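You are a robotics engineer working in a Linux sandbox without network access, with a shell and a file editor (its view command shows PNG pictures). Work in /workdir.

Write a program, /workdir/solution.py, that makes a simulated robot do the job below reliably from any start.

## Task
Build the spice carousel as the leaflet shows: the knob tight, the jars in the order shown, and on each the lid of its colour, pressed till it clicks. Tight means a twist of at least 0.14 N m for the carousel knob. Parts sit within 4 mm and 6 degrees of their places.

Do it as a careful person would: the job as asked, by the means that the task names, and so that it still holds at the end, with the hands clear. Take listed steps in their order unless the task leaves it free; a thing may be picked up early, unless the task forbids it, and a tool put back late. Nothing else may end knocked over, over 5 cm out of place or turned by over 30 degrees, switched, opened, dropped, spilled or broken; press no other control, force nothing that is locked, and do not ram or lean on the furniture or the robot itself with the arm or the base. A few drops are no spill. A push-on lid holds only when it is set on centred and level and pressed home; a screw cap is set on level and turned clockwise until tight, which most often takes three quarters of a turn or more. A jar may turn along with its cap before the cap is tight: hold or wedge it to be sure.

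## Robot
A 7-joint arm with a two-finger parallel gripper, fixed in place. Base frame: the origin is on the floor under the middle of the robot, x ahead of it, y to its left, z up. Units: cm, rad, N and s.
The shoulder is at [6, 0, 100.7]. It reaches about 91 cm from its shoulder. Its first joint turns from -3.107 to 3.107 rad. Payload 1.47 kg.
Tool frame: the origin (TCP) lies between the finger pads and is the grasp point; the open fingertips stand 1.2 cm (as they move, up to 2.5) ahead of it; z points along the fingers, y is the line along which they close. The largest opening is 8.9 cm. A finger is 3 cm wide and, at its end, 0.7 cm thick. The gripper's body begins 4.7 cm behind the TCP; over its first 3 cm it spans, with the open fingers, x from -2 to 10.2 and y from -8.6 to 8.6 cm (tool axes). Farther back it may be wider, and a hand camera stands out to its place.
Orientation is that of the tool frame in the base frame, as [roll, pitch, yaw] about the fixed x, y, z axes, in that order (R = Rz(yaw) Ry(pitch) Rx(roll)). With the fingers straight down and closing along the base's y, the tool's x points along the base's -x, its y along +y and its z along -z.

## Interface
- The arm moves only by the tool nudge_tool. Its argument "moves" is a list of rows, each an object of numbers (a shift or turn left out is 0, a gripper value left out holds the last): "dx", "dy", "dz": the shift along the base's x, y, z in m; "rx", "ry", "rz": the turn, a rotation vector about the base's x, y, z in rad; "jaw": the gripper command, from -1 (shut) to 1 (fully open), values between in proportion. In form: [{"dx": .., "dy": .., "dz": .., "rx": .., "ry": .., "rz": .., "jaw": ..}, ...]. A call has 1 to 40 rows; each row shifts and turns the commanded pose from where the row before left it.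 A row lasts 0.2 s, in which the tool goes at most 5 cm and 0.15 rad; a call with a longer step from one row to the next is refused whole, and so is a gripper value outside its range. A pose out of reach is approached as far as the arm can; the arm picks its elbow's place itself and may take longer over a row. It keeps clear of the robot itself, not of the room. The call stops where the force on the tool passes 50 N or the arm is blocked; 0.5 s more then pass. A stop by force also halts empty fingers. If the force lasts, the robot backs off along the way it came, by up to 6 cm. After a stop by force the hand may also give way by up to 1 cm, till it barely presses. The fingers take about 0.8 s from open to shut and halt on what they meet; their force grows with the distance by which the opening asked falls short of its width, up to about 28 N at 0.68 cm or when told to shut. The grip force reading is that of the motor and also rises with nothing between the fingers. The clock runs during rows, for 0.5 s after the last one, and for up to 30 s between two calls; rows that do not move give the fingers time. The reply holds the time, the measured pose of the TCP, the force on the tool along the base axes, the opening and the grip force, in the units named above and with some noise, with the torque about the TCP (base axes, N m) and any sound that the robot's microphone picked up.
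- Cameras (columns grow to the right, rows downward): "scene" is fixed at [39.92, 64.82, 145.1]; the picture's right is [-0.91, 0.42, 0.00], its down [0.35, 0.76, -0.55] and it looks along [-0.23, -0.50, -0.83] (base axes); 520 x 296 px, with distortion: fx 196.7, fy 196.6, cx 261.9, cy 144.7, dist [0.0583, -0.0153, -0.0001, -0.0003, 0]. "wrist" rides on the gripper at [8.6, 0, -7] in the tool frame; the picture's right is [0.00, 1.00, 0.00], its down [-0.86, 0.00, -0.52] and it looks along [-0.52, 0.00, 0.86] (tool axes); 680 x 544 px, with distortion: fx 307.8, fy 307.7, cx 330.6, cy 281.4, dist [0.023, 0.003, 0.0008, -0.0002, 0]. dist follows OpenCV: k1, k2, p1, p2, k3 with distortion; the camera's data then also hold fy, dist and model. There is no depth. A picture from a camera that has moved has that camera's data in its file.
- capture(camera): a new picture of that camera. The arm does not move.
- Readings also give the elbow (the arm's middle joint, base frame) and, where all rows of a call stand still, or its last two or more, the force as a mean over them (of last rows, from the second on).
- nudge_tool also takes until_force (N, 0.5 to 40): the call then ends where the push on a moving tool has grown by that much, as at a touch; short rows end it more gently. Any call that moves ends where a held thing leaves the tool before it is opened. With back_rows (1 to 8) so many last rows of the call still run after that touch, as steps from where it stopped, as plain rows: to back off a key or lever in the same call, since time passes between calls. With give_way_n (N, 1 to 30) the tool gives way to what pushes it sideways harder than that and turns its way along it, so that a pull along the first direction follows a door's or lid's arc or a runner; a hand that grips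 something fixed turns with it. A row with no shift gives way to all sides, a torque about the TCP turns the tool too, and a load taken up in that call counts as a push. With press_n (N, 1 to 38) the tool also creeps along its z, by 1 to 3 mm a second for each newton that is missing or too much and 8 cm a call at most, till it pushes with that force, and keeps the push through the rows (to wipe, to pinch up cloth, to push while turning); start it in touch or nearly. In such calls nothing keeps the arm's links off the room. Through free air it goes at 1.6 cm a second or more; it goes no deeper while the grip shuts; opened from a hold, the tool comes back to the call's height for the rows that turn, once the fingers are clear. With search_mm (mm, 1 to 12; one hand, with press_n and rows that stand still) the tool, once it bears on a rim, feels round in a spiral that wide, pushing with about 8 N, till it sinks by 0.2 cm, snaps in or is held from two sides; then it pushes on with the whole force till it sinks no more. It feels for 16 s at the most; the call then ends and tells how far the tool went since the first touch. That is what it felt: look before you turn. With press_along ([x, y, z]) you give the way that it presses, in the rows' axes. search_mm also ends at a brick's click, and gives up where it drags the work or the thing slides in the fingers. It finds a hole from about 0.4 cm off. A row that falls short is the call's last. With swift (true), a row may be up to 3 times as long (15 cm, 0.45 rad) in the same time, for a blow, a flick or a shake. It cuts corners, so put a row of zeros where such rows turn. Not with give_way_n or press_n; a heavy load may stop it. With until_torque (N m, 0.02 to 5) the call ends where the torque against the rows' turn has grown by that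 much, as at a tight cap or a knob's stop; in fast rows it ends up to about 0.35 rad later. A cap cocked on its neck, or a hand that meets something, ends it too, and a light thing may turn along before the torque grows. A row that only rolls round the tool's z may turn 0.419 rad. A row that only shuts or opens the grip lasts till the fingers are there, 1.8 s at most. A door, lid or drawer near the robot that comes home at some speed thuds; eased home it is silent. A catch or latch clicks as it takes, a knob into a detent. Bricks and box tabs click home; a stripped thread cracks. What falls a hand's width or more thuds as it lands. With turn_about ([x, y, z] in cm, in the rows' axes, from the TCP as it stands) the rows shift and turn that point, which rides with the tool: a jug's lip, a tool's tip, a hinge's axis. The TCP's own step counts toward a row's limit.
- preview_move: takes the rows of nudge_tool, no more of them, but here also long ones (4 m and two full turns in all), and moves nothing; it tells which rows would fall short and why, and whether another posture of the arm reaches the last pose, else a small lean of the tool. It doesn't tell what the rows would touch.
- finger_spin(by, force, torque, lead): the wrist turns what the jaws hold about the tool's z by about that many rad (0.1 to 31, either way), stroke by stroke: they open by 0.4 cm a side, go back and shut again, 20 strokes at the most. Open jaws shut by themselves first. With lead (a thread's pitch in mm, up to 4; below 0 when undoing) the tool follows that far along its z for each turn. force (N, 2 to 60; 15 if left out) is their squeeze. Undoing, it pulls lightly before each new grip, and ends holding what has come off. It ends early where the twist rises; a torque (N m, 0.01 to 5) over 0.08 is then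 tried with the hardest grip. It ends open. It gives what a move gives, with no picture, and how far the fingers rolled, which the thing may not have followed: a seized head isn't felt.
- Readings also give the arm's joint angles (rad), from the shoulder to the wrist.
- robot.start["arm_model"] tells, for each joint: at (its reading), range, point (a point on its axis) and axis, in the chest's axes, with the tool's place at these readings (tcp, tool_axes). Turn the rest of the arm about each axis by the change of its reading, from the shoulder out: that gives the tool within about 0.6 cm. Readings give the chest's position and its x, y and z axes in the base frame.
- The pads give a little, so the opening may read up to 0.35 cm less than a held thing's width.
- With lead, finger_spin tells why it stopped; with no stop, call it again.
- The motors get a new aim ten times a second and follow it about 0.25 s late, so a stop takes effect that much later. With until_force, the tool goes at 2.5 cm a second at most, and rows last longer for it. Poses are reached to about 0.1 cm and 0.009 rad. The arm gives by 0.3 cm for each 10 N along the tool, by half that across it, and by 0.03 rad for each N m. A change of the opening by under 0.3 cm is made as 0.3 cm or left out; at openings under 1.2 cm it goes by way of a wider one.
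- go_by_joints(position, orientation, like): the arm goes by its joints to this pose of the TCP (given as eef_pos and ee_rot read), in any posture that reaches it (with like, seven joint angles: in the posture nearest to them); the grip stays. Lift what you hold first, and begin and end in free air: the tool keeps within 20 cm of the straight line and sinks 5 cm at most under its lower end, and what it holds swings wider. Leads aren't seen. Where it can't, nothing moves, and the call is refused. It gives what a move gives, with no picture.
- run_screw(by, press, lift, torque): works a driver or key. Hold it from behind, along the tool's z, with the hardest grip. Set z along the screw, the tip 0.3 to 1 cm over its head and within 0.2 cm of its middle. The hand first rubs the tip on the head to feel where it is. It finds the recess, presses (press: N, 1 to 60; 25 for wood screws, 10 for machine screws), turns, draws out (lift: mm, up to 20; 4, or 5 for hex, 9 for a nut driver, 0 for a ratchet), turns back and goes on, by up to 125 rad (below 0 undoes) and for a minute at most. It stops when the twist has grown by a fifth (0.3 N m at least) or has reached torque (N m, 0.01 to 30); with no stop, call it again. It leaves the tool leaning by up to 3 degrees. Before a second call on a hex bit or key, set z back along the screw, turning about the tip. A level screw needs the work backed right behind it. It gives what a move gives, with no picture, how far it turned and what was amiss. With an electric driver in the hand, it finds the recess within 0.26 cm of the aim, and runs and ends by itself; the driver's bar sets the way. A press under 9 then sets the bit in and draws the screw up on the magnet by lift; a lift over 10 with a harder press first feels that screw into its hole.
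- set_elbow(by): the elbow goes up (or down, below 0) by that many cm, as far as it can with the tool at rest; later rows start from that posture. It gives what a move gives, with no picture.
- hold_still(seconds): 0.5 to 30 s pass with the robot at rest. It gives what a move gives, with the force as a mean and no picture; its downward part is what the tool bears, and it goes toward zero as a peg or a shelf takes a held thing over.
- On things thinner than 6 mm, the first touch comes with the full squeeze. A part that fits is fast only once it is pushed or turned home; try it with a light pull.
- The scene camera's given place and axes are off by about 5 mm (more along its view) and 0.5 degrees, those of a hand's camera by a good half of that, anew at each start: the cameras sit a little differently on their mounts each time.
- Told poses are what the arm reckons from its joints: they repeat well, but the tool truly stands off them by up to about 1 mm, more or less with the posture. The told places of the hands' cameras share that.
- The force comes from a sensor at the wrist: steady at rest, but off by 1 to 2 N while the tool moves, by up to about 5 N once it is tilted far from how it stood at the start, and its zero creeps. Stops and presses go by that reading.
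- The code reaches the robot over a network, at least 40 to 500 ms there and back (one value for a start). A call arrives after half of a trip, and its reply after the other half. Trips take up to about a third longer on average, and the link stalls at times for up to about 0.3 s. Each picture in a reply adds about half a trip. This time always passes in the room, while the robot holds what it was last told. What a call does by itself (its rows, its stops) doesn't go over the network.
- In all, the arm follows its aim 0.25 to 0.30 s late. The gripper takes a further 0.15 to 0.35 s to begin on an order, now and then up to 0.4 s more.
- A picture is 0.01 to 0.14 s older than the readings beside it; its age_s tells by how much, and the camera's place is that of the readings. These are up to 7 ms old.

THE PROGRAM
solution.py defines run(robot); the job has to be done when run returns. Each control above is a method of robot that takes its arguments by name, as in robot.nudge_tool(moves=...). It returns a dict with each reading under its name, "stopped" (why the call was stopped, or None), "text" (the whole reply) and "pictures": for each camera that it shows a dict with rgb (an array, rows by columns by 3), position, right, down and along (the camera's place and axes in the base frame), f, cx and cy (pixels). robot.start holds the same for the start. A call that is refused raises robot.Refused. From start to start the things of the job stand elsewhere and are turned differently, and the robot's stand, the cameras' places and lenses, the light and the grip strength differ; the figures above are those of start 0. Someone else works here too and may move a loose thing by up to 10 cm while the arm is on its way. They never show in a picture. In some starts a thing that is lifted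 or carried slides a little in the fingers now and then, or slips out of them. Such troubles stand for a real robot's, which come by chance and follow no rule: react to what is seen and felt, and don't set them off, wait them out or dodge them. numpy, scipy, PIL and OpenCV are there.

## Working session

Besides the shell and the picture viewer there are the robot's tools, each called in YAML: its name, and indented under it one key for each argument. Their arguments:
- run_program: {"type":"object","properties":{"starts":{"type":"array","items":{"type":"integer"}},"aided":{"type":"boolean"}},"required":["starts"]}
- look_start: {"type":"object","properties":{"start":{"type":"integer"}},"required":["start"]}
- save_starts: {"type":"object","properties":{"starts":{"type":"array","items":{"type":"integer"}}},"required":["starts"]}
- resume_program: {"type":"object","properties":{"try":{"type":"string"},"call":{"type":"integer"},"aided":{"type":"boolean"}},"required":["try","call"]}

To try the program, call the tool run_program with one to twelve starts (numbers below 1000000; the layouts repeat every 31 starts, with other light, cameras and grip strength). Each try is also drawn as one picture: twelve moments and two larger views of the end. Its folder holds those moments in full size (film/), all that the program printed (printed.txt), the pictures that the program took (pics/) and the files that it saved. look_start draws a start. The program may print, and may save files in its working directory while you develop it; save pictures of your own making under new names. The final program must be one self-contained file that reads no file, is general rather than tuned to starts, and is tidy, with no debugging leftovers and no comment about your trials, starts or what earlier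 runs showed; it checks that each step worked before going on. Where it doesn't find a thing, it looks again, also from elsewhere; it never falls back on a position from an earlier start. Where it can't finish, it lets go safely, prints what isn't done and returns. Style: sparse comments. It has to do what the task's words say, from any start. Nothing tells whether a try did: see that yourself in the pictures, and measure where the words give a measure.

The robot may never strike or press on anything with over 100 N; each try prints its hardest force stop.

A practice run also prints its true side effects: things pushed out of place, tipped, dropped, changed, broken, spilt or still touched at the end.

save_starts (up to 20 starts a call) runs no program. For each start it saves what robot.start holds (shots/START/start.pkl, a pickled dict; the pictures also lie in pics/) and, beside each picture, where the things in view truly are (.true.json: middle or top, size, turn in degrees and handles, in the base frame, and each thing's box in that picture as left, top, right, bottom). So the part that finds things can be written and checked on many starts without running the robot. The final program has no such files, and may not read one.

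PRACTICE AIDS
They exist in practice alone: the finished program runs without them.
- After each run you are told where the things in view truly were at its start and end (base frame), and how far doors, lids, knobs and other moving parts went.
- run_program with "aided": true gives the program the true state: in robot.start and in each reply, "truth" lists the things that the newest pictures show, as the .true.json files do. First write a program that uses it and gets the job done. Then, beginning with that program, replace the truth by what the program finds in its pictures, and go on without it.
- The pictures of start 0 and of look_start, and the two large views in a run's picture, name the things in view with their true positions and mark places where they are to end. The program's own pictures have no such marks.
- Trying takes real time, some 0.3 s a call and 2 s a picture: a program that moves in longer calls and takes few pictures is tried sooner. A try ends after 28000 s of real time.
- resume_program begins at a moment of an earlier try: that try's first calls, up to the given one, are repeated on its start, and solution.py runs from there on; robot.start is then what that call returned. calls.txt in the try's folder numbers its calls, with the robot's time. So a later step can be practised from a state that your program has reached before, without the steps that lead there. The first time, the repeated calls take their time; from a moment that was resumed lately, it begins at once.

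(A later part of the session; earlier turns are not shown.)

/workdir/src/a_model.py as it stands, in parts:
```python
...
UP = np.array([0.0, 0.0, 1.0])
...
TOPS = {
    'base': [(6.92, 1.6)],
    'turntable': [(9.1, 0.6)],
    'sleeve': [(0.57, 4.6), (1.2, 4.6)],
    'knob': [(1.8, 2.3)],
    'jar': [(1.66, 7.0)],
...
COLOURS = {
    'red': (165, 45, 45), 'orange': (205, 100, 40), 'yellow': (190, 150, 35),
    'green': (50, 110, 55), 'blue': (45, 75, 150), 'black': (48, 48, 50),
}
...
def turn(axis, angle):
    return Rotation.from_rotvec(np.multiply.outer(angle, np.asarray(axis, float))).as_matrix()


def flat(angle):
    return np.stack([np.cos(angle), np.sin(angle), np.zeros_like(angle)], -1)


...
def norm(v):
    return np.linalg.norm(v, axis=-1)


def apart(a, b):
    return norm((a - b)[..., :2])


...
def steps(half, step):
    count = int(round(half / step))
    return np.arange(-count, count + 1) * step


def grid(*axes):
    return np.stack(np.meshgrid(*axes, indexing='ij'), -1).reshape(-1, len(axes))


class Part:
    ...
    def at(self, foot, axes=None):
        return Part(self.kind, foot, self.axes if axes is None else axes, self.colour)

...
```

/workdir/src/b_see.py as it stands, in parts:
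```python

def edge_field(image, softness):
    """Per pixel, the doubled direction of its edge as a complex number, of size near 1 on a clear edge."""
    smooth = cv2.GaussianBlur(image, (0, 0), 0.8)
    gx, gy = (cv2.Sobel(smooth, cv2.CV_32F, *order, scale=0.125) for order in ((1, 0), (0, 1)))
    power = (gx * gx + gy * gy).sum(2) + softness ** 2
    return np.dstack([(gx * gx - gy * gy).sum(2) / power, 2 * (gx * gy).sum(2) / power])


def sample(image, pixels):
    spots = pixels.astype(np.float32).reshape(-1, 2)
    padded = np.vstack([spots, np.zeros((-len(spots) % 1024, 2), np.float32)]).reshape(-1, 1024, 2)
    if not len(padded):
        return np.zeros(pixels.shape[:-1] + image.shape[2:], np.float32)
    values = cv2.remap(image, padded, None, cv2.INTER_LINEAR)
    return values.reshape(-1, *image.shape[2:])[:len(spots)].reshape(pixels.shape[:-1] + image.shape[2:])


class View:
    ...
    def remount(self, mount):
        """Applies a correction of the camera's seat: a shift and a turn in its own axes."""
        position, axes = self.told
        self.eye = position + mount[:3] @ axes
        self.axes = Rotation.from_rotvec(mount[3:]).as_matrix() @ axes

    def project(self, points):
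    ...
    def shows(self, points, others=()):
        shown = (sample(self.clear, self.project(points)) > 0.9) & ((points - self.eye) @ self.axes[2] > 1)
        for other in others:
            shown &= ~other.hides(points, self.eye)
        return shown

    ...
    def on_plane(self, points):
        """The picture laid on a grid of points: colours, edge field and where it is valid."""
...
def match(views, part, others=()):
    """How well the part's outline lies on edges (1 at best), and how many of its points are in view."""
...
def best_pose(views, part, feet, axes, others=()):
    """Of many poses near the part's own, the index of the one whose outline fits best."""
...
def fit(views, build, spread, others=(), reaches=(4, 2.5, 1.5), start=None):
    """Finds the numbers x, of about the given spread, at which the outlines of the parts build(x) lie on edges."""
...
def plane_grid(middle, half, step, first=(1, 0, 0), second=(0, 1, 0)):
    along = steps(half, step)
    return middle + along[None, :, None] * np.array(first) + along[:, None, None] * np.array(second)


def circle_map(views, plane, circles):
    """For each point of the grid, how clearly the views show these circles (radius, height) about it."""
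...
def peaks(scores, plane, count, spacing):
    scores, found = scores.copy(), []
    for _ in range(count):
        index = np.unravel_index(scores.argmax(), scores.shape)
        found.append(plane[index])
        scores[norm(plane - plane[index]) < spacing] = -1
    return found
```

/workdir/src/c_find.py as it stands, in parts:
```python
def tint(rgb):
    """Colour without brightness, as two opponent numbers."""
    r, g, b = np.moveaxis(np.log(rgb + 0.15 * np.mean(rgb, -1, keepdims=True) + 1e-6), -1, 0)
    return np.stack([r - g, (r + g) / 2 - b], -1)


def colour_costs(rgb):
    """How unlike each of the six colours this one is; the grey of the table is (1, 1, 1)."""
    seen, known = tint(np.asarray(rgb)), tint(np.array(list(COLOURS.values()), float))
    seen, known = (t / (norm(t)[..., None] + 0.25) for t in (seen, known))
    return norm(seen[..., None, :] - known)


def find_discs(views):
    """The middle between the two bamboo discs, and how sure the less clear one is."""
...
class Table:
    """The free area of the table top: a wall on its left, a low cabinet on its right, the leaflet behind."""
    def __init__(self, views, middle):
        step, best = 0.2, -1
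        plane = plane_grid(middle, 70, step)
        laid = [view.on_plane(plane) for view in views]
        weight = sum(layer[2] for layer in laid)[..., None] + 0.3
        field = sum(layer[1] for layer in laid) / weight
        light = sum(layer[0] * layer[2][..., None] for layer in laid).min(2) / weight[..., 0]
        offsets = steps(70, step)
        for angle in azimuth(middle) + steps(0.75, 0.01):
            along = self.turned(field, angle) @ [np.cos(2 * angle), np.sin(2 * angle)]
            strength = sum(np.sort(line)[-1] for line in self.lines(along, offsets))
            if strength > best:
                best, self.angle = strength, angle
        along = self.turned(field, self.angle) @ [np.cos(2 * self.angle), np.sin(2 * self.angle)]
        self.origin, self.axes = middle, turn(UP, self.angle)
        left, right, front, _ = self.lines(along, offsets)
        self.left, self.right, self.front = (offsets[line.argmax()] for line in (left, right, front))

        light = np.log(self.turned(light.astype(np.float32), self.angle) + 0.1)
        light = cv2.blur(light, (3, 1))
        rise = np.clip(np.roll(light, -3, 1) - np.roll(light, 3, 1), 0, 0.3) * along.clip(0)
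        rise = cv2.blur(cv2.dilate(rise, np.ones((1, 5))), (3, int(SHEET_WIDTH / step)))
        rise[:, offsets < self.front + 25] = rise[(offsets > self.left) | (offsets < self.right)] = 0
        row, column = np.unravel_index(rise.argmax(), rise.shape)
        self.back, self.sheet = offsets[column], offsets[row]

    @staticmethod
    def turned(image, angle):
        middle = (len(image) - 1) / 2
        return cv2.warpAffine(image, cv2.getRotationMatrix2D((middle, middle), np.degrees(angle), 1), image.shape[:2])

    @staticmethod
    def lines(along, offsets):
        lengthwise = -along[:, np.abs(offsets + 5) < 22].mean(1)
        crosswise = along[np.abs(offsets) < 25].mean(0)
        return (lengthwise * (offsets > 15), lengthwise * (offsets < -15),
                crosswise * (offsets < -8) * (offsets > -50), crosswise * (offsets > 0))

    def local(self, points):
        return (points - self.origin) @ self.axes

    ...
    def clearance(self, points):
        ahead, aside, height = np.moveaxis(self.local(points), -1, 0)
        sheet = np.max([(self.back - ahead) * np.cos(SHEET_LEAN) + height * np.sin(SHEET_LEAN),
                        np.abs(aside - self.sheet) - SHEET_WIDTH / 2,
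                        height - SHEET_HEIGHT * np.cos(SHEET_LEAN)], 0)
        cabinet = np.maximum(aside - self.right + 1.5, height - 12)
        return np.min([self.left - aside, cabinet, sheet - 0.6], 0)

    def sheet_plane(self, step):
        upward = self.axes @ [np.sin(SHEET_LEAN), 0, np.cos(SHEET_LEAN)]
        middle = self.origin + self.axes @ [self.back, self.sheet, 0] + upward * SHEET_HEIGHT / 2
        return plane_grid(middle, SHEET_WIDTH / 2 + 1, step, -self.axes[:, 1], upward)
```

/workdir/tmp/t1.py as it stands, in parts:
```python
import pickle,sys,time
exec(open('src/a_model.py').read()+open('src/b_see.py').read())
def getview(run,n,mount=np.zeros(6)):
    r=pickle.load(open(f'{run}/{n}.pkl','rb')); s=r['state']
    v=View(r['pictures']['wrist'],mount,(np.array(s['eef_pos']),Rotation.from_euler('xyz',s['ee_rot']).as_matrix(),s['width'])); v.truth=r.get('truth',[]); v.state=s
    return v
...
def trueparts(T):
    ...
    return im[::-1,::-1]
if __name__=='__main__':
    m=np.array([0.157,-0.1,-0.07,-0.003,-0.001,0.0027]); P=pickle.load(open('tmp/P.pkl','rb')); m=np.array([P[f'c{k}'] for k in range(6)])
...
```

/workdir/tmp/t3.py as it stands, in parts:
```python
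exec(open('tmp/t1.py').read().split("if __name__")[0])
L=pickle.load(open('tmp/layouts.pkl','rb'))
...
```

View /workdir/tmp/m.png

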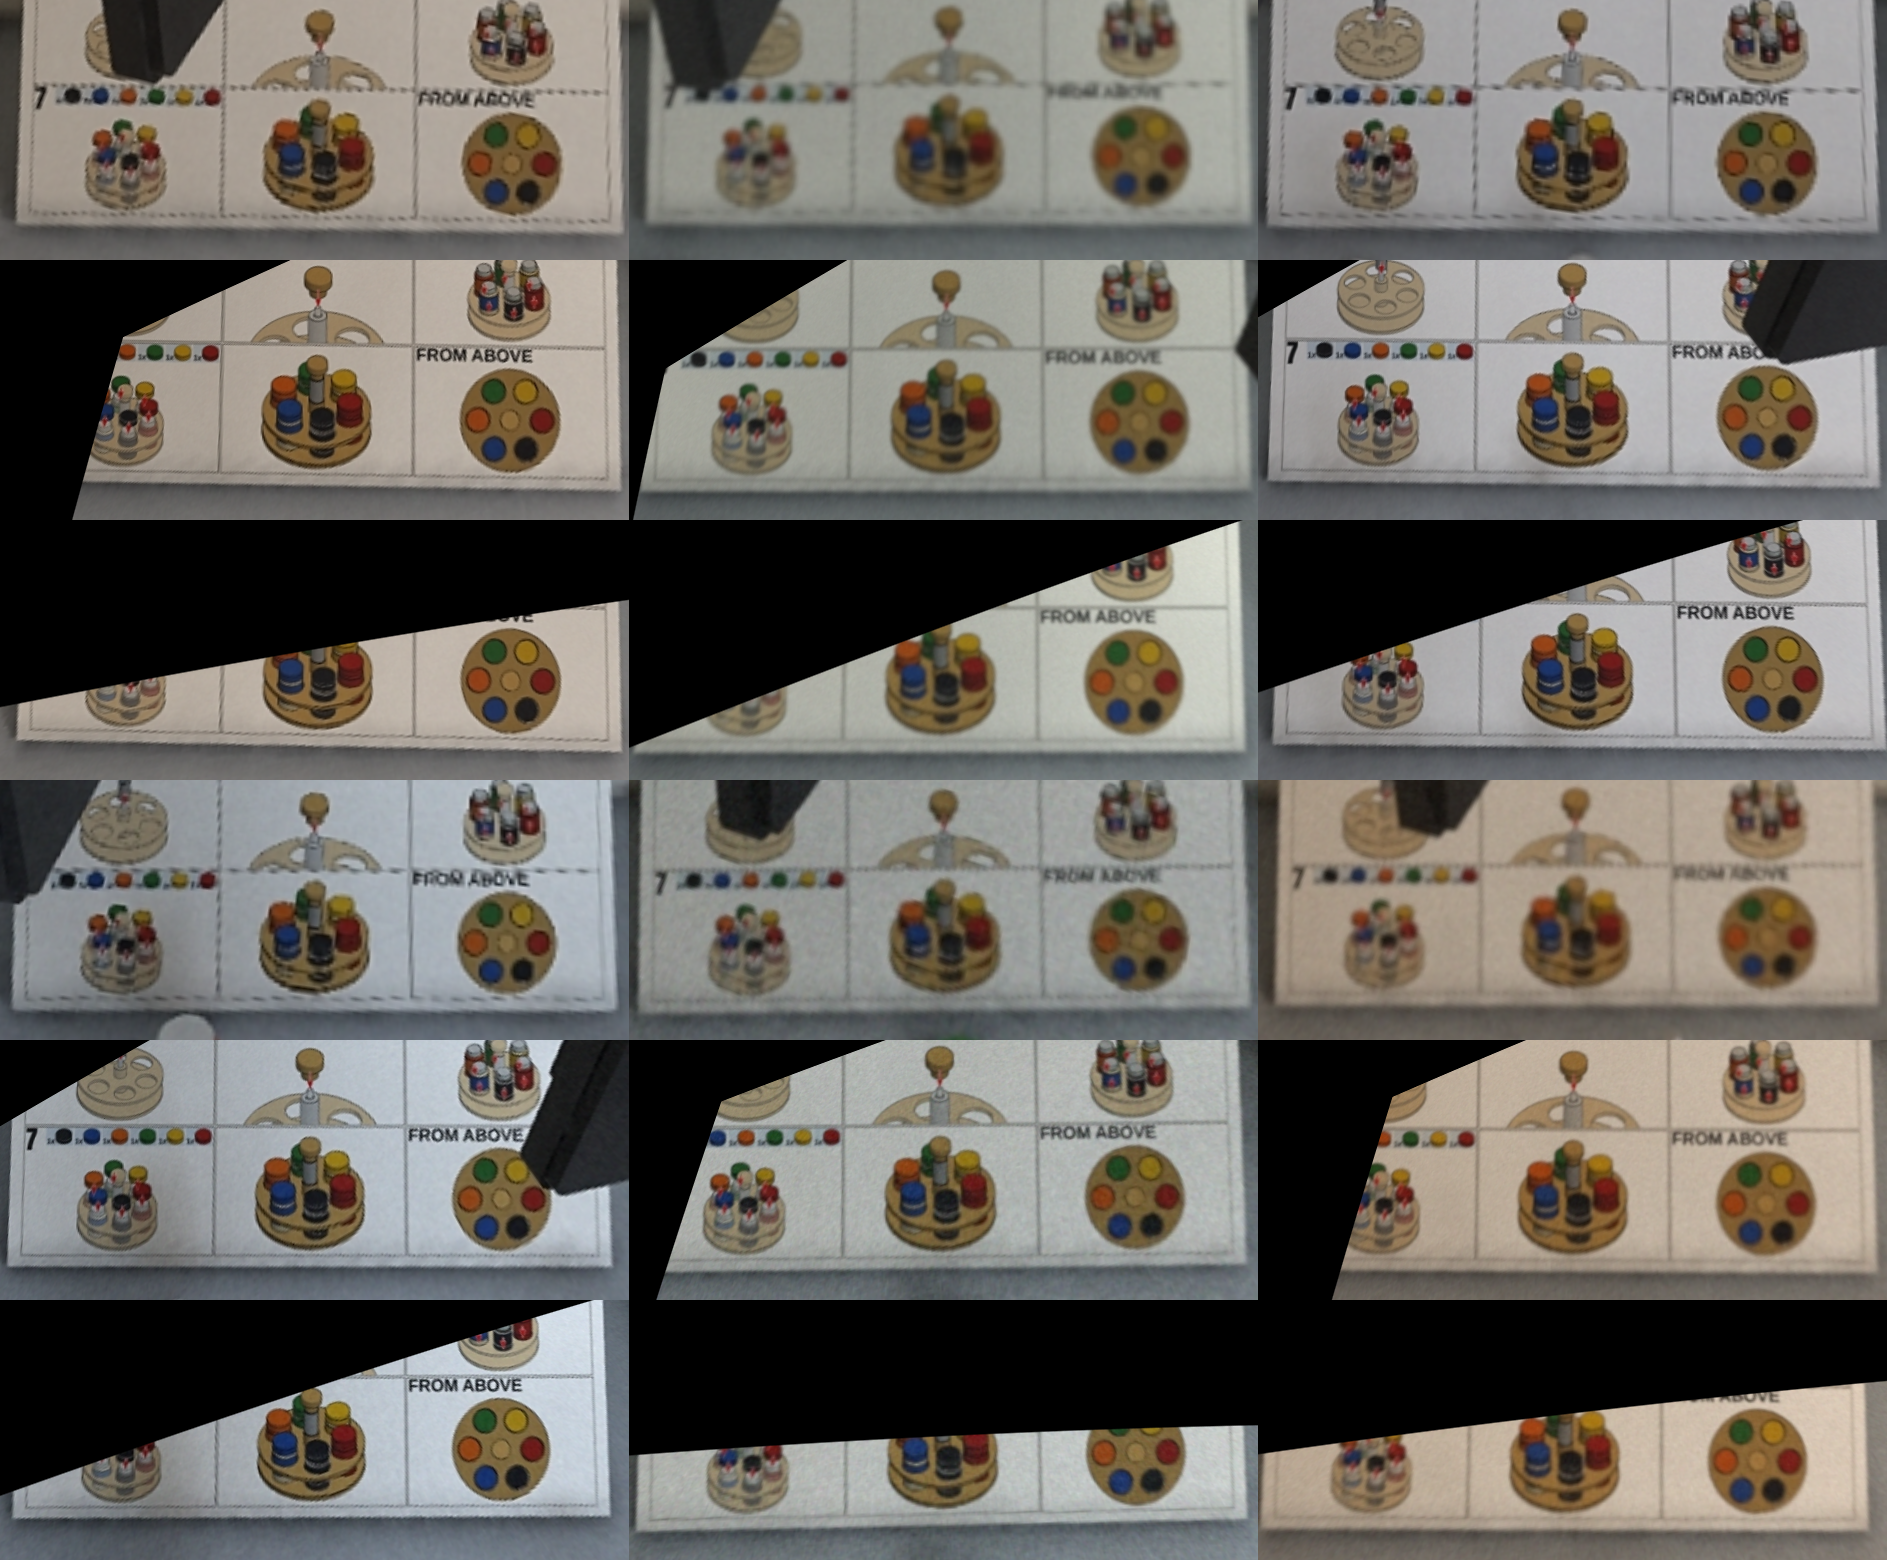

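```bash
cd /workdir; python - <<'E'
s=open('src/c_find.py').read()
s=s.replace("""        self.left, self.right, self.front = (offsets[line.argmax()] for line in (left, right, front))
""","""        self.left, self.right, self.front = (self.nearest(line, offsets) for line in (left, right, front))
""")
s=s.replace("""    def local(self, points):
        return (points - self.origin)""","""    @staticmethod
    def nearest(line, offsets):
        first = min(offsets[line >= 0.5 * line.max()], key=abs)
        return offsets[(line * (np.abs(offsets - first) < 0.7)).argmax()]

    def local(self, points):
        return (points - self.origin)""")
s=s.replace("sheet - 0.6]","sheet - 0.9]")
s+='''

def table_grey(view, table, parts):
    spots = table.origin + grid(steps(40, 2), steps(45, 2), [0]) @ table.axes.T
    spots = spots[(table.room(spots) > 1) & view.shows(spots, parts)]
    colours = sample(view.smooth, view.project(spots)) if len(spots) > 20 else view.smooth.reshape(-1, 3)
    return np.median(colours, 0)


def colour_of(views, part, table, others):
    """The colour of a jar's label or a lid's faces, against the grey of the table."""
    angles = np.linspace(0, 2 * np.pi, 36, endpoint=False)
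    if part.kind == 'jar':
        spots = np.vstack([2.1 * flat(angles) + height * UP for height in (1.9, 2.4, 4.1, 4.6)])
    else:
        spots = np.vstack([part.radius * share * flat(angles) + part.height * UP for share in (0.3, 0.6)])
    outward = spots * [1, 1, 0] / 2.1 if part.kind == 'jar' else np.tile(UP, (len(spots), 1))
    spots, outward, colours = part.foot + spots @ part.axes.T, outward @ part.axes.T, []
    for view in views:
        sight = view.eye - spots
        facing = (outward * sight).sum(1) / norm(sight) > 0.2
        shown = facing & view.shows(spots, [other for other in others if apart(other.foot, part.foot) > 0.5])
        colours.append(sample(view.smooth, view.project(spots[shown])) / table_grey(view, table, others))
    colours = np.vstack(colours)
    if len(colours) < 8:
        return None
    return np.median(colours[np.argsort(colours.min(1))[:len(colours) * 2 // 3]], 0)


def read_order(views, table):
    """The colours on the leaflet's view from above, clockwise, or None if it cannot be read."""
    plane = table.sheet_plane(0.08)
    right, upward = (d / norm(d) for d in (plane[0, 1] - plane[0, 0], plane[1, 0] - plane[0, 0]))
    angles = -np.arange(60) * np.pi / 30
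    around = np.cos(angles)[:, None] * right + np.sin(angles)[:, None] * upward
    readings = []
    for view in views:
        scores = sum(circle_map([view], plane, [(radius, 0)]) for radius in (3.45, 3.55)) / 2
        for middle in peaks(scores, plane, 3, 2):
            if not view.shows(middle + 3.2 * around).all():
                continue
            paper = np.median(sample(view.smooth, view.project(middle + 4.0 * around)), 0)
            colours = sample(view.smooth, view.project(middle + 2.25 * around)) / paper
            costs = sum(np.roll(colour_costs(colours), shift, 0) for shift in (-1, 0, 1)) / 3
            for phase in range(10):
                dots, names = linear_sum_assignment(costs[phase::10])
                order = [list(COLOURS)[name] for name in names]
                readings.append((costs[phase::10][dots, names].mean(), order))
    cost, order = min(readings, default=(1, None))
    return order if cost < 0.2 else None


def refine(views, part, others=(), reaches=(4, 2.5, 1.5)):
    """Fits the part's place, and a ring's turn, at the height at which it stands."""
    def build(x):
        return [part.at(part.foot + [x[0], x[1], 0], turn(UP, x[2]) @ part.axes)]
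    return build(fit(views, build, (0.5, 0.5, 0.1 if part.kind == 'ring' else 1e-4), others, reaches))[0]


def with_best_turn(views, part, others=(), half=np.pi / 6):
    if part.kind != 'ring':
        return part
    axes = turn(UP, steps(half, 0.015)) @ part.axes
    return part.at(part.foot, axes[best_pose(views, part, np.tile(part.foot, (len(axes), 1)), axes, others)])


def find_near(views, part, others=(), half=0.8):
    """Looks for the part close to where it was; gives it with its match and the number of points seen."""
    shifts = grid(*[steps(half, max(0.06, half / 14))] * 2, [0])
    for _ in range(2 if part.kind == 'ring' else 1):
        part = part.at(part.foot + shifts[best_pose(views, part, part.foot + shifts, part.axes, others)])
        part = with_best_turn(views, part, others)
    part = refine(views, part, others)
    return (part, *match(views, part, others))


def find_standing(views, table, wanted, known):
    """Finds parts that stand on the table: wanted maps each kind to a count, known ones are left out."""
    plane = plane_grid(table.origin - 5 * table.axes[:, 0], 58, 0.16)
    room, found = table.room(plane), []
    for kinds in (('ring',), ('turntable',), ('base',), ('jar',), ('lid', 'knob', 'sleeve')):
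        candidates = []
        for kind in [kind for kind in kinds if wanted.get(kind)]:
            scores = circle_map(views, plane, TOPS['turntable' if kind == 'ring' else kind])
            radius = Part(kind, UP).radius
            scores[room < radius - 2] = -1
            for other in known + found:
                scores[apart(plane, other.foot) < other.radius + radius - 0.8] = -1
            for foot in peaks(scores, plane, wanted[kind] + (2 if radius > 5 else 7), 2.0):
                candidates.append(find_near(views, Part(kind, foot), known + found, 0.3))
        for part, score, count in sorted(candidates, key=lambda candidate: -candidate[1]):
            crowded = any(apart(part.foot, other.foot) < part.radius + other.radius - 0.8 for other in found)
            taken = sum(other.kind == part.kind for other in found)
            if not crowded and taken < wanted[part.kind] and score > 0.3 and count > 20:
                found.append(part)
            if DEBUG is not None: DEBUG.append((part, score, count, part in found))
    return found


def name_colours(views, table, parts, names, others):
    """Gives each of these parts of one kind one of the colour names."""
    colours = [colour_of(views, part, table, others) for part in parts]
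    columns = [list(COLOURS).index(name) for name in names]
    costs = np.array([np.full(len(names), 0.5) if rgb is None else colour_costs(rgb)[columns] for rgb in colours])
    for row, column in zip(*linear_sum_assignment(costs.reshape(len(parts), len(names)))):
        parts[row].colour = names[column]


def calibrate(views, parts):
    """Fits the hand camera's seat together with the places of all parts."""
    def build(x):
        for view in views:
            view.remount(x[:6])
        return [part.at(part.foot + [*x[7 + 2 * i:9 + 2 * i], 0], turn(UP, x[6] * (part.kind == 'ring')) @ part.axes)
                for i, part in enumerate(parts)]
    x = fit(views, build, [0.3] * 3 + [0.006] * 3 + [0.05] + [0.4] * 2 * len(parts), reaches=(5, 3.5, 2.5, 1.5, 1.5))
    return x[:6], build(x)
DEBUG=None
'''
open('src/c_find.py','w').write(s)
E
cat > tmp/t4.py <<'E'
exec(open('tmp/t1.py').read().split("if __name__")[0]); exec(open('src/c_find.py').read())
ALL=dict(base=1,turntable=1,ring=1,sleeve=1,knob=1,jar=6,lid=6); C={}
for s in (0,1,3,7,10,20):
    V=[getview(f'runs/006_start{s}',n) for n in ('s0','s1','s2','s3')]
    TP=trueparts({t['name']:t for v in V for t in v.truth}.values())
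    t=time.time(); m,sure=find_discs(V); T=Table(V,m); DEBUG=[]
    P=find_standing(V,T,ALL,[]); D=DEBUG; DEBUG=None
    for k in('jar','lid'): name_colours(V,T,[p for p in P if p.kind==k],list(COLOURS),P)
    mount,P=calibrate(V,P)
    print(s,round(time.time()-t,1),np.round([T.left-T.right,T.back-T.front],1),len(P),mount.round(3),read_order(V,T))
    E={p.name:(p.foot-q.foot)[:2] for p in P for q in TP if q.name==p.name}; e=np.array(list(E.values())); print('  err',e.mean(0).round(2),e.std(0).round(2),{n:v.round(1) for n,v in E.items() if norm(v)>0.25})
    print('  ',{k:(round(min([d[1] for d in D if d[0].kind==k and d[3]]+[1]),2),round(max([d[1] for d in D if d[0].kind==k and not d[3]]+[0]),2)) for k in ALL}.__repr__().replace('np.float64',''))
    for p in P:
        if p.kind in('jar','lid','knob'): C.setdefault(p.name,[]).append(colour_of(V,p,T,P))
for n in sorted(C): c=np.array(C[n]); print(n,(c.mean(0)*100).round(),tint(c).mean(0).round(2),tint(c).std(0).round(2),colour_costs(c).min(1).max().round(2),np.sort(colour_costs(c),1)[:,1].min().round(2))
E
python tmp/t4.py
```

```text
0 7.4 [67. 48.] 16 [-0.005  0.188 -0.132 -0.    -0.002  0.007] ['red', 'black', 'blue', 'orange', 'green', 'yellow']
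  err [-0.11  3.6 ] [10.61 11.82] {'ring': array([-33.7,  32.4]), 'turntable': array([ 20.6, -18.5]), 'blue lid': array([11.1, 26.6]), 'yellow lid': array([ 1.6, 13.8])}
   {'base': (1, (0.28)), 'turntable': ((0.31), (0.3)), 'ring': ((0.36), (0.19)), 'sleeve': ((0.51), (0.39)), 'knob': ((0.75), (0.83)), 'jar': ((0.64), (0.43)), 'lid': ((0.72), (0.7))}
1 7.7 [74.4 48.4] 17 [ 0.168 -0.027 -0.188 -0.001 -0.001 -0.005] ['red', 'black', 'blue', 'orange', 'green', 'yellow']
  err [-0.07  0.15] [4.85 2.15] {'red jar': array([0.1, 0.2]), 'yellow jar': array([12. ,  3.9]), 'knob': array([5.9, 5.1]), 'orange lid': array([-6.6, -5.4]), 'green lid': array([-12.4,  -1.9])}
   {'base': ((0.6), (0.39)), 'turntable': ((0.73), (0.3)), 'ring': ((0.8), (0.29)), 'sleeve': ((0.47), (0.31)), 'knob': ((0.84), (0.8)), 'jar': ((0.54), (0.53)), 'lid': ((0.4), (0.83))}
3 7.6 [68.2 45.4] 17 [-0.099 -0.09   0.324  0.003  0.     0.009] ['red', 'black', 'blue', 'orange', 'green', 'yellow']
  err [0.03 0.14] [10.11 10.24] {'blue lid': array([29.3, 30. ]), 'sleeve': array([-27.8, -27.9])}
   {'base': ((0.67), (0.38)), 'turntable': ((0.75), (0.34)), 'ring': ((0.81), (0.34)), 'sleeve': ((0.35), (0.47)), 'knob': ((0.76), (0.74)), 'jar': ((0.6), (0.45)), 'lid': ((0.48), (0.62))}
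7 7.4 [73.8 46.8] 17 [ 0.19   0.331 -0.315  0.003  0.002  0.003] ['red', 'black', 'blue', 'orange', 'green', 'yellow']
  err [0.11 0.03] [0.14 0.14] {'sleeve': array([0.6, 0.5])}
   {'base': ((0.54), (0.34)), 'turntable': ((0.65), (0.23)), 'ring': ((0.69), (0.29)), 'sleeve': ((0.37), (0.35)), 'knob': ((0.73), (0.68)), 'jar': ((0.44), (0.3)), 'lid': ((0.54), (0.65))}
10 7.2 [68.6 48.2] 17 [ 0.354  0.064  0.374  0.001  0.006 -0.006] ['red', 'black', 'blue', 'orange', 'green', 'yellow']
  err [-0.14 -0.02] [0.09 0.07] {'ring': array([-0.3, -0.1]), 'yellow lid': array([-0.3, -0.1]), 'blue lid': array([-0.3, -0. ]), 'red lid': array([-0.3, -0. ])}
   {'base': ((0.48), (0.25)), 'turntable': ((0.68), (0.21)), 'ring': ((0.76), (0.31)), 'sleeve': ((0.36), (0.3)), 'knob': ((0.6), (0.96)), 'jar': ((0.5), (0.43)), 'lid': ((0.66), (0.64))}
20 5.4 [67.2 27.6] 5 [ 0.258 -0.075 -0.275  0.    -0.001 -0.007] ['red', 'black', 'blue', 'orange', 'green', 'yellow']
  err [14.28  0.41] [20.13 19.68] {'green jar': array([ 20.5, -30. ]), 'orange lid': array([51.2, 32.2])}
   {'base': ((0.53), (0.33)), 'turntable': ((0.62), (0.27)), 'ring': ((0.67), (0.26)), 'sleeve': (1, (0.23)), 'knob': (1, (0.32)), 'jar': ((0.48), (0.23)), 'lid': ((0.37), (0.31))}
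black jar [26. 26. 27.] [ 0.01 -0.03] [0.02 0.02] 0.2 0.62
black lid [48. 48. 49.] [ 0.01 -0.02] [0.02 0.02] 0.16 0.58
blue jar [31. 45. 77.] [-0.3  -0.63] [0.04 0.05] 0.07 0.61
blue lid [ 88.  97. 124.] [-0.09 -0.23] [0.06 0.18] 0.24 0.45
green jar [35. 62. 34.] [-0.51  0.28] [0.04 0.02] 0.15 0.74
green lid [59. 87. 47.] [-0.37  0.37] [0.27 0.24] 0.12 0.31
knob [159. 118.  77.] [0.27 0.51] [0.16 0.18] 0.22 0.23
orange jar [110.  55.  26.] [0.62 0.91] [0.01 0.02] 0.06 0.34
orange lid [161.  99.  60.] [0.45 0.69] [0.21 0.31] 0.33 0.25
red jar [88. 30. 26.] [0.95 0.58] [0.08 0.05] 0.09 0.37
red lid [143.  70.  69.] [0.65 0.34] [0.13 0.09] 0.2 0.41
yellow jar [75. 61. 26.] [0.17 0.81] [0.15 0.37] 0.4 0.24
yellow lid [143. 119.  63.] [0.15 0.6 ] [0.08 0.31] 0.15 0.23
```

```bash
cd /workdir; cat > tmp/t5.py <<'E'
exec(open('tmp/t1.py').read().split("if __name__")[0]); exec(open('src/c_find.py').read())
ims=[]
for s in (0,1,3,7,10,20):
    V=[getview(f'runs/006_start{s}',n) for n in ('s0','s1','s2','s3')]
    m,sure=find_discs(V); T=Table(V,m)
    plane=plane_grid(m,70,0.2); laid=[v.on_plane(plane) for v in V]; w=sum(l[2] for l in laid)[...,None]+0.3
    f=sum(l[1] for l in laid)/w; al=T.turned(f,T.angle)@[np.cos(2*T.angle),np.sin(2*T.angle)]
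    ims.append((np.clip(al*0.5+0.5,0,1)*255).astype(np.uint8).T[::-1,::-1][100:600,20:680])
cv2.imwrite('tmp/m.png',np.vstack([np.hstack(ims[i:i+3]) for i in range(0,len(ims),3)]))
E
python tmp/t5.py
```

```text
(no output)
```

View /workdir/tmp/m.png

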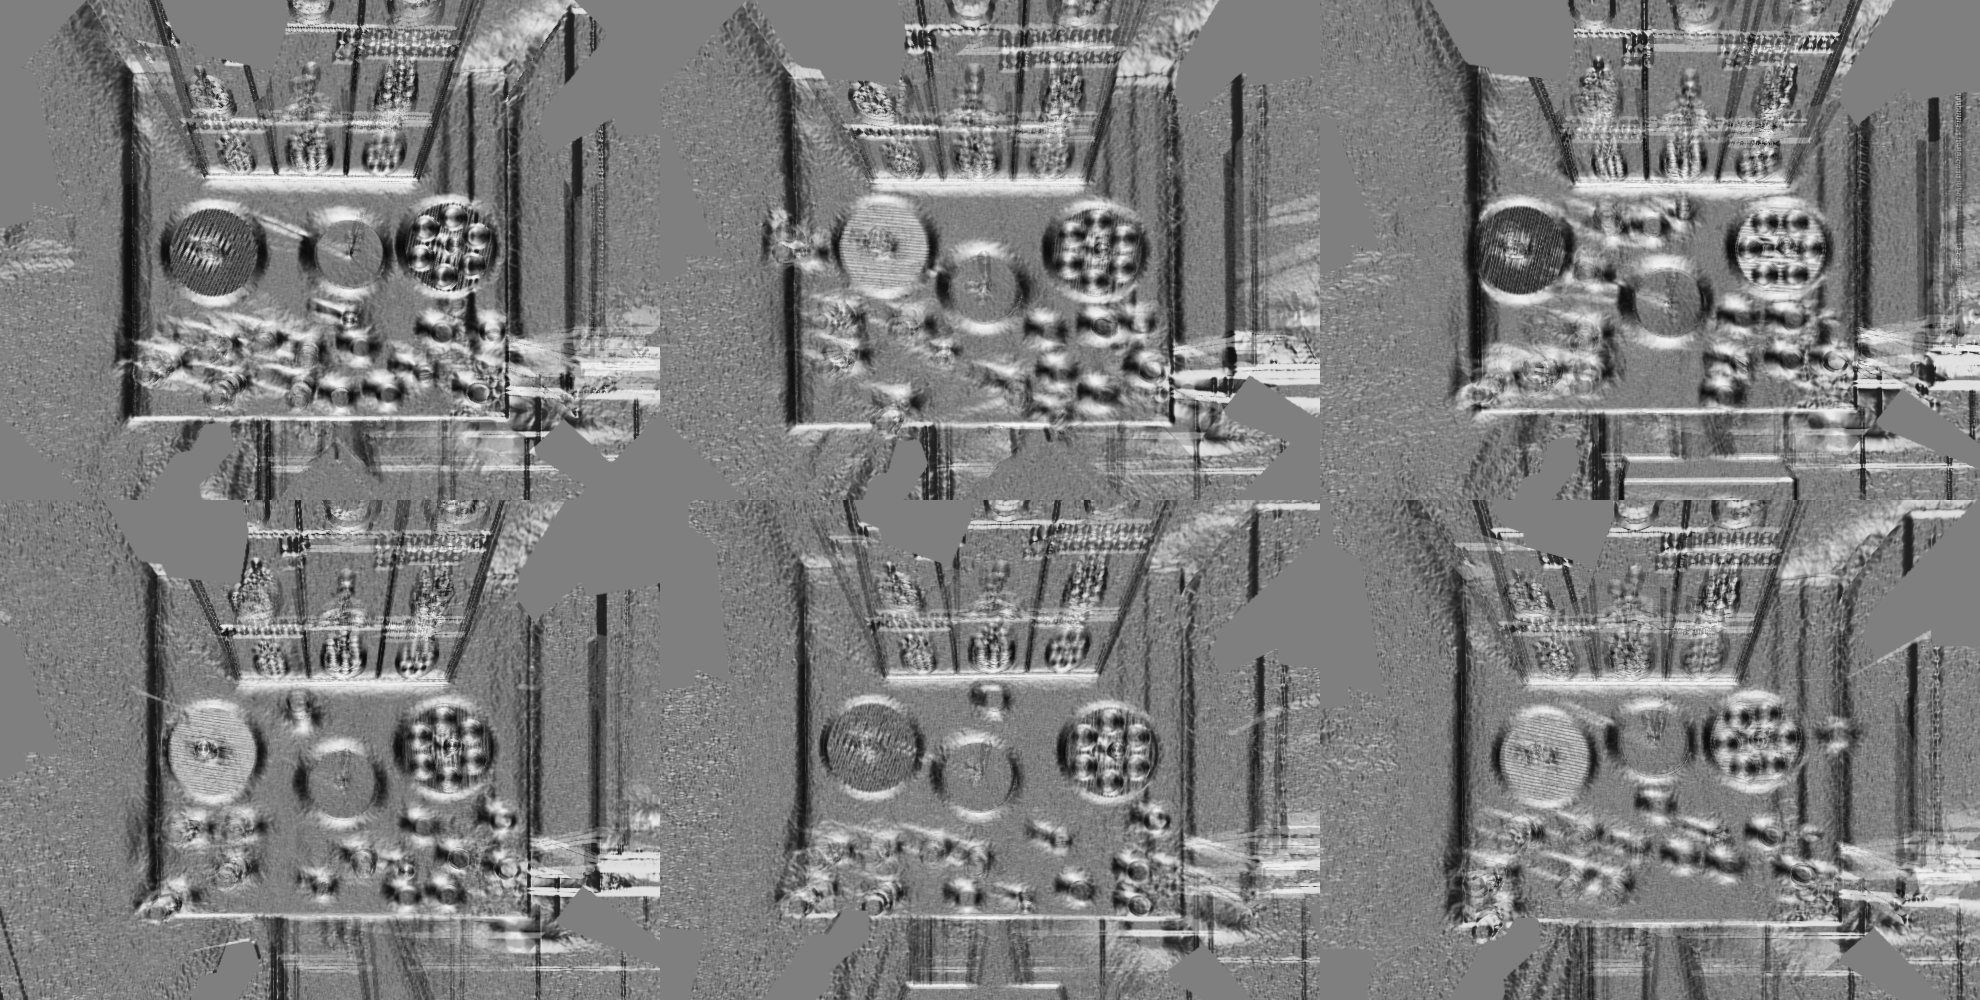

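```bash
cd /workdir; python - <<'E'
s=open('src/b_see.py').read()
a=s.index('def edge_field'); b=s.index('def sample')
s=s[:a]+'''def edge_field(image, softness):
    """Per pixel, the doubled direction of its edge as a vector, of length near 1 on the crest of a sharp edge."""
    sharp = cv2.GaussianBlur(image, (0, 0), 0.8) - 0.7 * cv2.GaussianBlur(image, (0, 0), 4)
    gx, gy = (cv2.Sobel(sharp, cv2.CV_32F, *order, scale=0.125) for order in ((1, 0), (0, 1)))
    power = (gx * gx + gy * gy).sum(2)
    scale = 0.5 * power + 0.5 * cv2.dilate(power, np.ones((5, 5))) + softness ** 2
    return np.dstack([(gx * gx - gy * gy).sum(2) / scale, 2 * (gx * gy).sum(2) / scale])


'''+s[b:]
open('src/b_see.py','w').write(s)
s=open('src/c_find.py').read()
a=s.index('    @staticmethod\n    def nearest'); b=s.index('    def local(self, points):\n        return (points - self.origin)')
s=s[:a]+s[b:]
s=s.replace("(self.nearest(line, offsets) for line","(offsets[line.argmax()] for line")
s=s.replace("field = sum(layer[1] for layer in laid) / weight","field = cv2.blur(sum(layer[1] for layer in laid), (3, 3)) / (weight + len(views))")
open('src/c_find.py','w').write(s)
E
python tmp/t4.py
```

```text
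0 7.7 [75.4 48. ] 17 [ 0.019  0.111 -0.131  0.001 -0.002  0.008] ['red', 'black', 'blue', 'orange', 'green', 'yellow']
  err [-0.06 -0.04] [0.09 0.06] {}
   {'base': ((0.45), (0.2)), 'turntable': ((0.53), (0.15)), 'ring': ((0.62), (0.24)), 'sleeve': ((0.36), (0.19)), 'knob': ((0.53), (0.57)), 'jar': ((0.41), (0.18)), 'lid': ((0.51), (0.38))}
1 7.5 [88.  48.6] 16 [ 0.171 -0.02  -0.181 -0.001 -0.001 -0.005] ['red', 'black', 'blue', 'orange', 'green', 'yellow']
  err [1.15 4.73] [ 6.1 17.2] {'knob': array([23.3,  1. ]), 'yellow lid': array([-5.9, 69.1])}
   {'base': ((0.33), (0.2)), 'turntable': ((0.43), (0.16)), 'ring': ((0.5), (0.18)), 'sleeve': (1, (0.29)), 'knob': ((0.5), (0.49)), 'jar': ((0.34), (0.33)), 'lid': ((0.39), (0.47))}
3 7.8 [75.2 45.2] 16 [-0.098 -0.096  0.335  0.003  0.     0.008] ['red', 'black', 'blue', 'orange', 'green', 'yellow']
  err [-0.07  0.01] [0.06 0.07] {}
   {'base': ((0.38), (0.17)), 'turntable': ((0.42), (0.13)), 'ring': ((0.48), (0.19)), 'sleeve': (1, (0.29)), 'knob': ((0.46), (0.47)), 'jar': ((0.34), (0.24)), 'lid': ((0.4), (0.37))}
7 6.4 [75.  46.6] 12 [ 0.186  0.341 -0.343  0.003  0.002  0.003] ['red', 'black', 'blue', 'orange', 'green', 'yellow']
  err [ 0.06 -0.03] [0.1  0.07] {}
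   {'base': (1, (0.27)), 'turntable': ((0.35), (0.16)), 'ring': ((0.4), (0.14)), 'sleeve': (1, (0.25)), 'knob': ((0.44), (0.4)), 'jar': ((0.33), (0.3)), 'lid': ((0.32), (0.35))}
10 7.0 [75.8 48.2] 15 [ 0.345  0.051  0.34   0.002  0.006 -0.006] ['black', 'blue', 'orange', 'green', 'yellow', 'red']
  err [-0.15 -0.02] [0.09 0.08] {'ring': array([-0.2, -0.1]), 'blue lid': array([-0.3, -0. ]), 'red lid': array([-0.3, -0.1]), 'yellow lid': array([-0.2, -0.2])}
   {'base': (1, (0.27)), 'turntable': ((0.43), (0.09)), 'ring': ((0.51), (0.19)), 'sleeve': (1, (0.25)), 'knob': ((0.4), (0.46)), 'jar': ((0.34), (0.19)), 'lid': ((0.39), (0.52))}
20 6.8 [90.2 48.4] 15 [ 0.195 -0.082 -0.254  0.    -0.002 -0.008] ['red', 'black', 'blue', 'orange', 'green', 'yellow']
  err [-0.51 -2.27] [2.13 6.75] {'yellow lid': array([-0.2, -0.2]), 'knob': array([  2.3, -26. ]), 'blue lid': array([-7.8, -5.8])}
   {'base': (1, (0.29)), 'turntable': ((0.38), (0.13)), 'ring': ((0.41), (0.16)), 'sleeve': (1, (0.28)), 'knob': ((0.4), (0.43)), 'jar': ((0.31), (0.26)), 'lid': ((0.35), (0.5))}
black jar [27. 27. 27.] [ 0.01 -0.01] [0.03 0.03] 0.23 0.63Traceback (most recent call last):
  File "/workdir/tmp/t4.py", line 15, in <module>
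    for n in sorted(C): c=np.array(C[n]); print(n,(c.mean(0)*100).round(),tint(c).mean(0).round(2),tint(c).std(0).round(2),colour_costs(c).min(1).max().round(2),np.sort(colour_costs(c),1)[:,1].min().round(2))
                          ~~~~~~~~^^^^^^
ValueError: setting an array element with a sequence. The requested array has an inhomogeneous shape after 1 dimensions. The detected shape was (6,) + inhomogeneous part.
```

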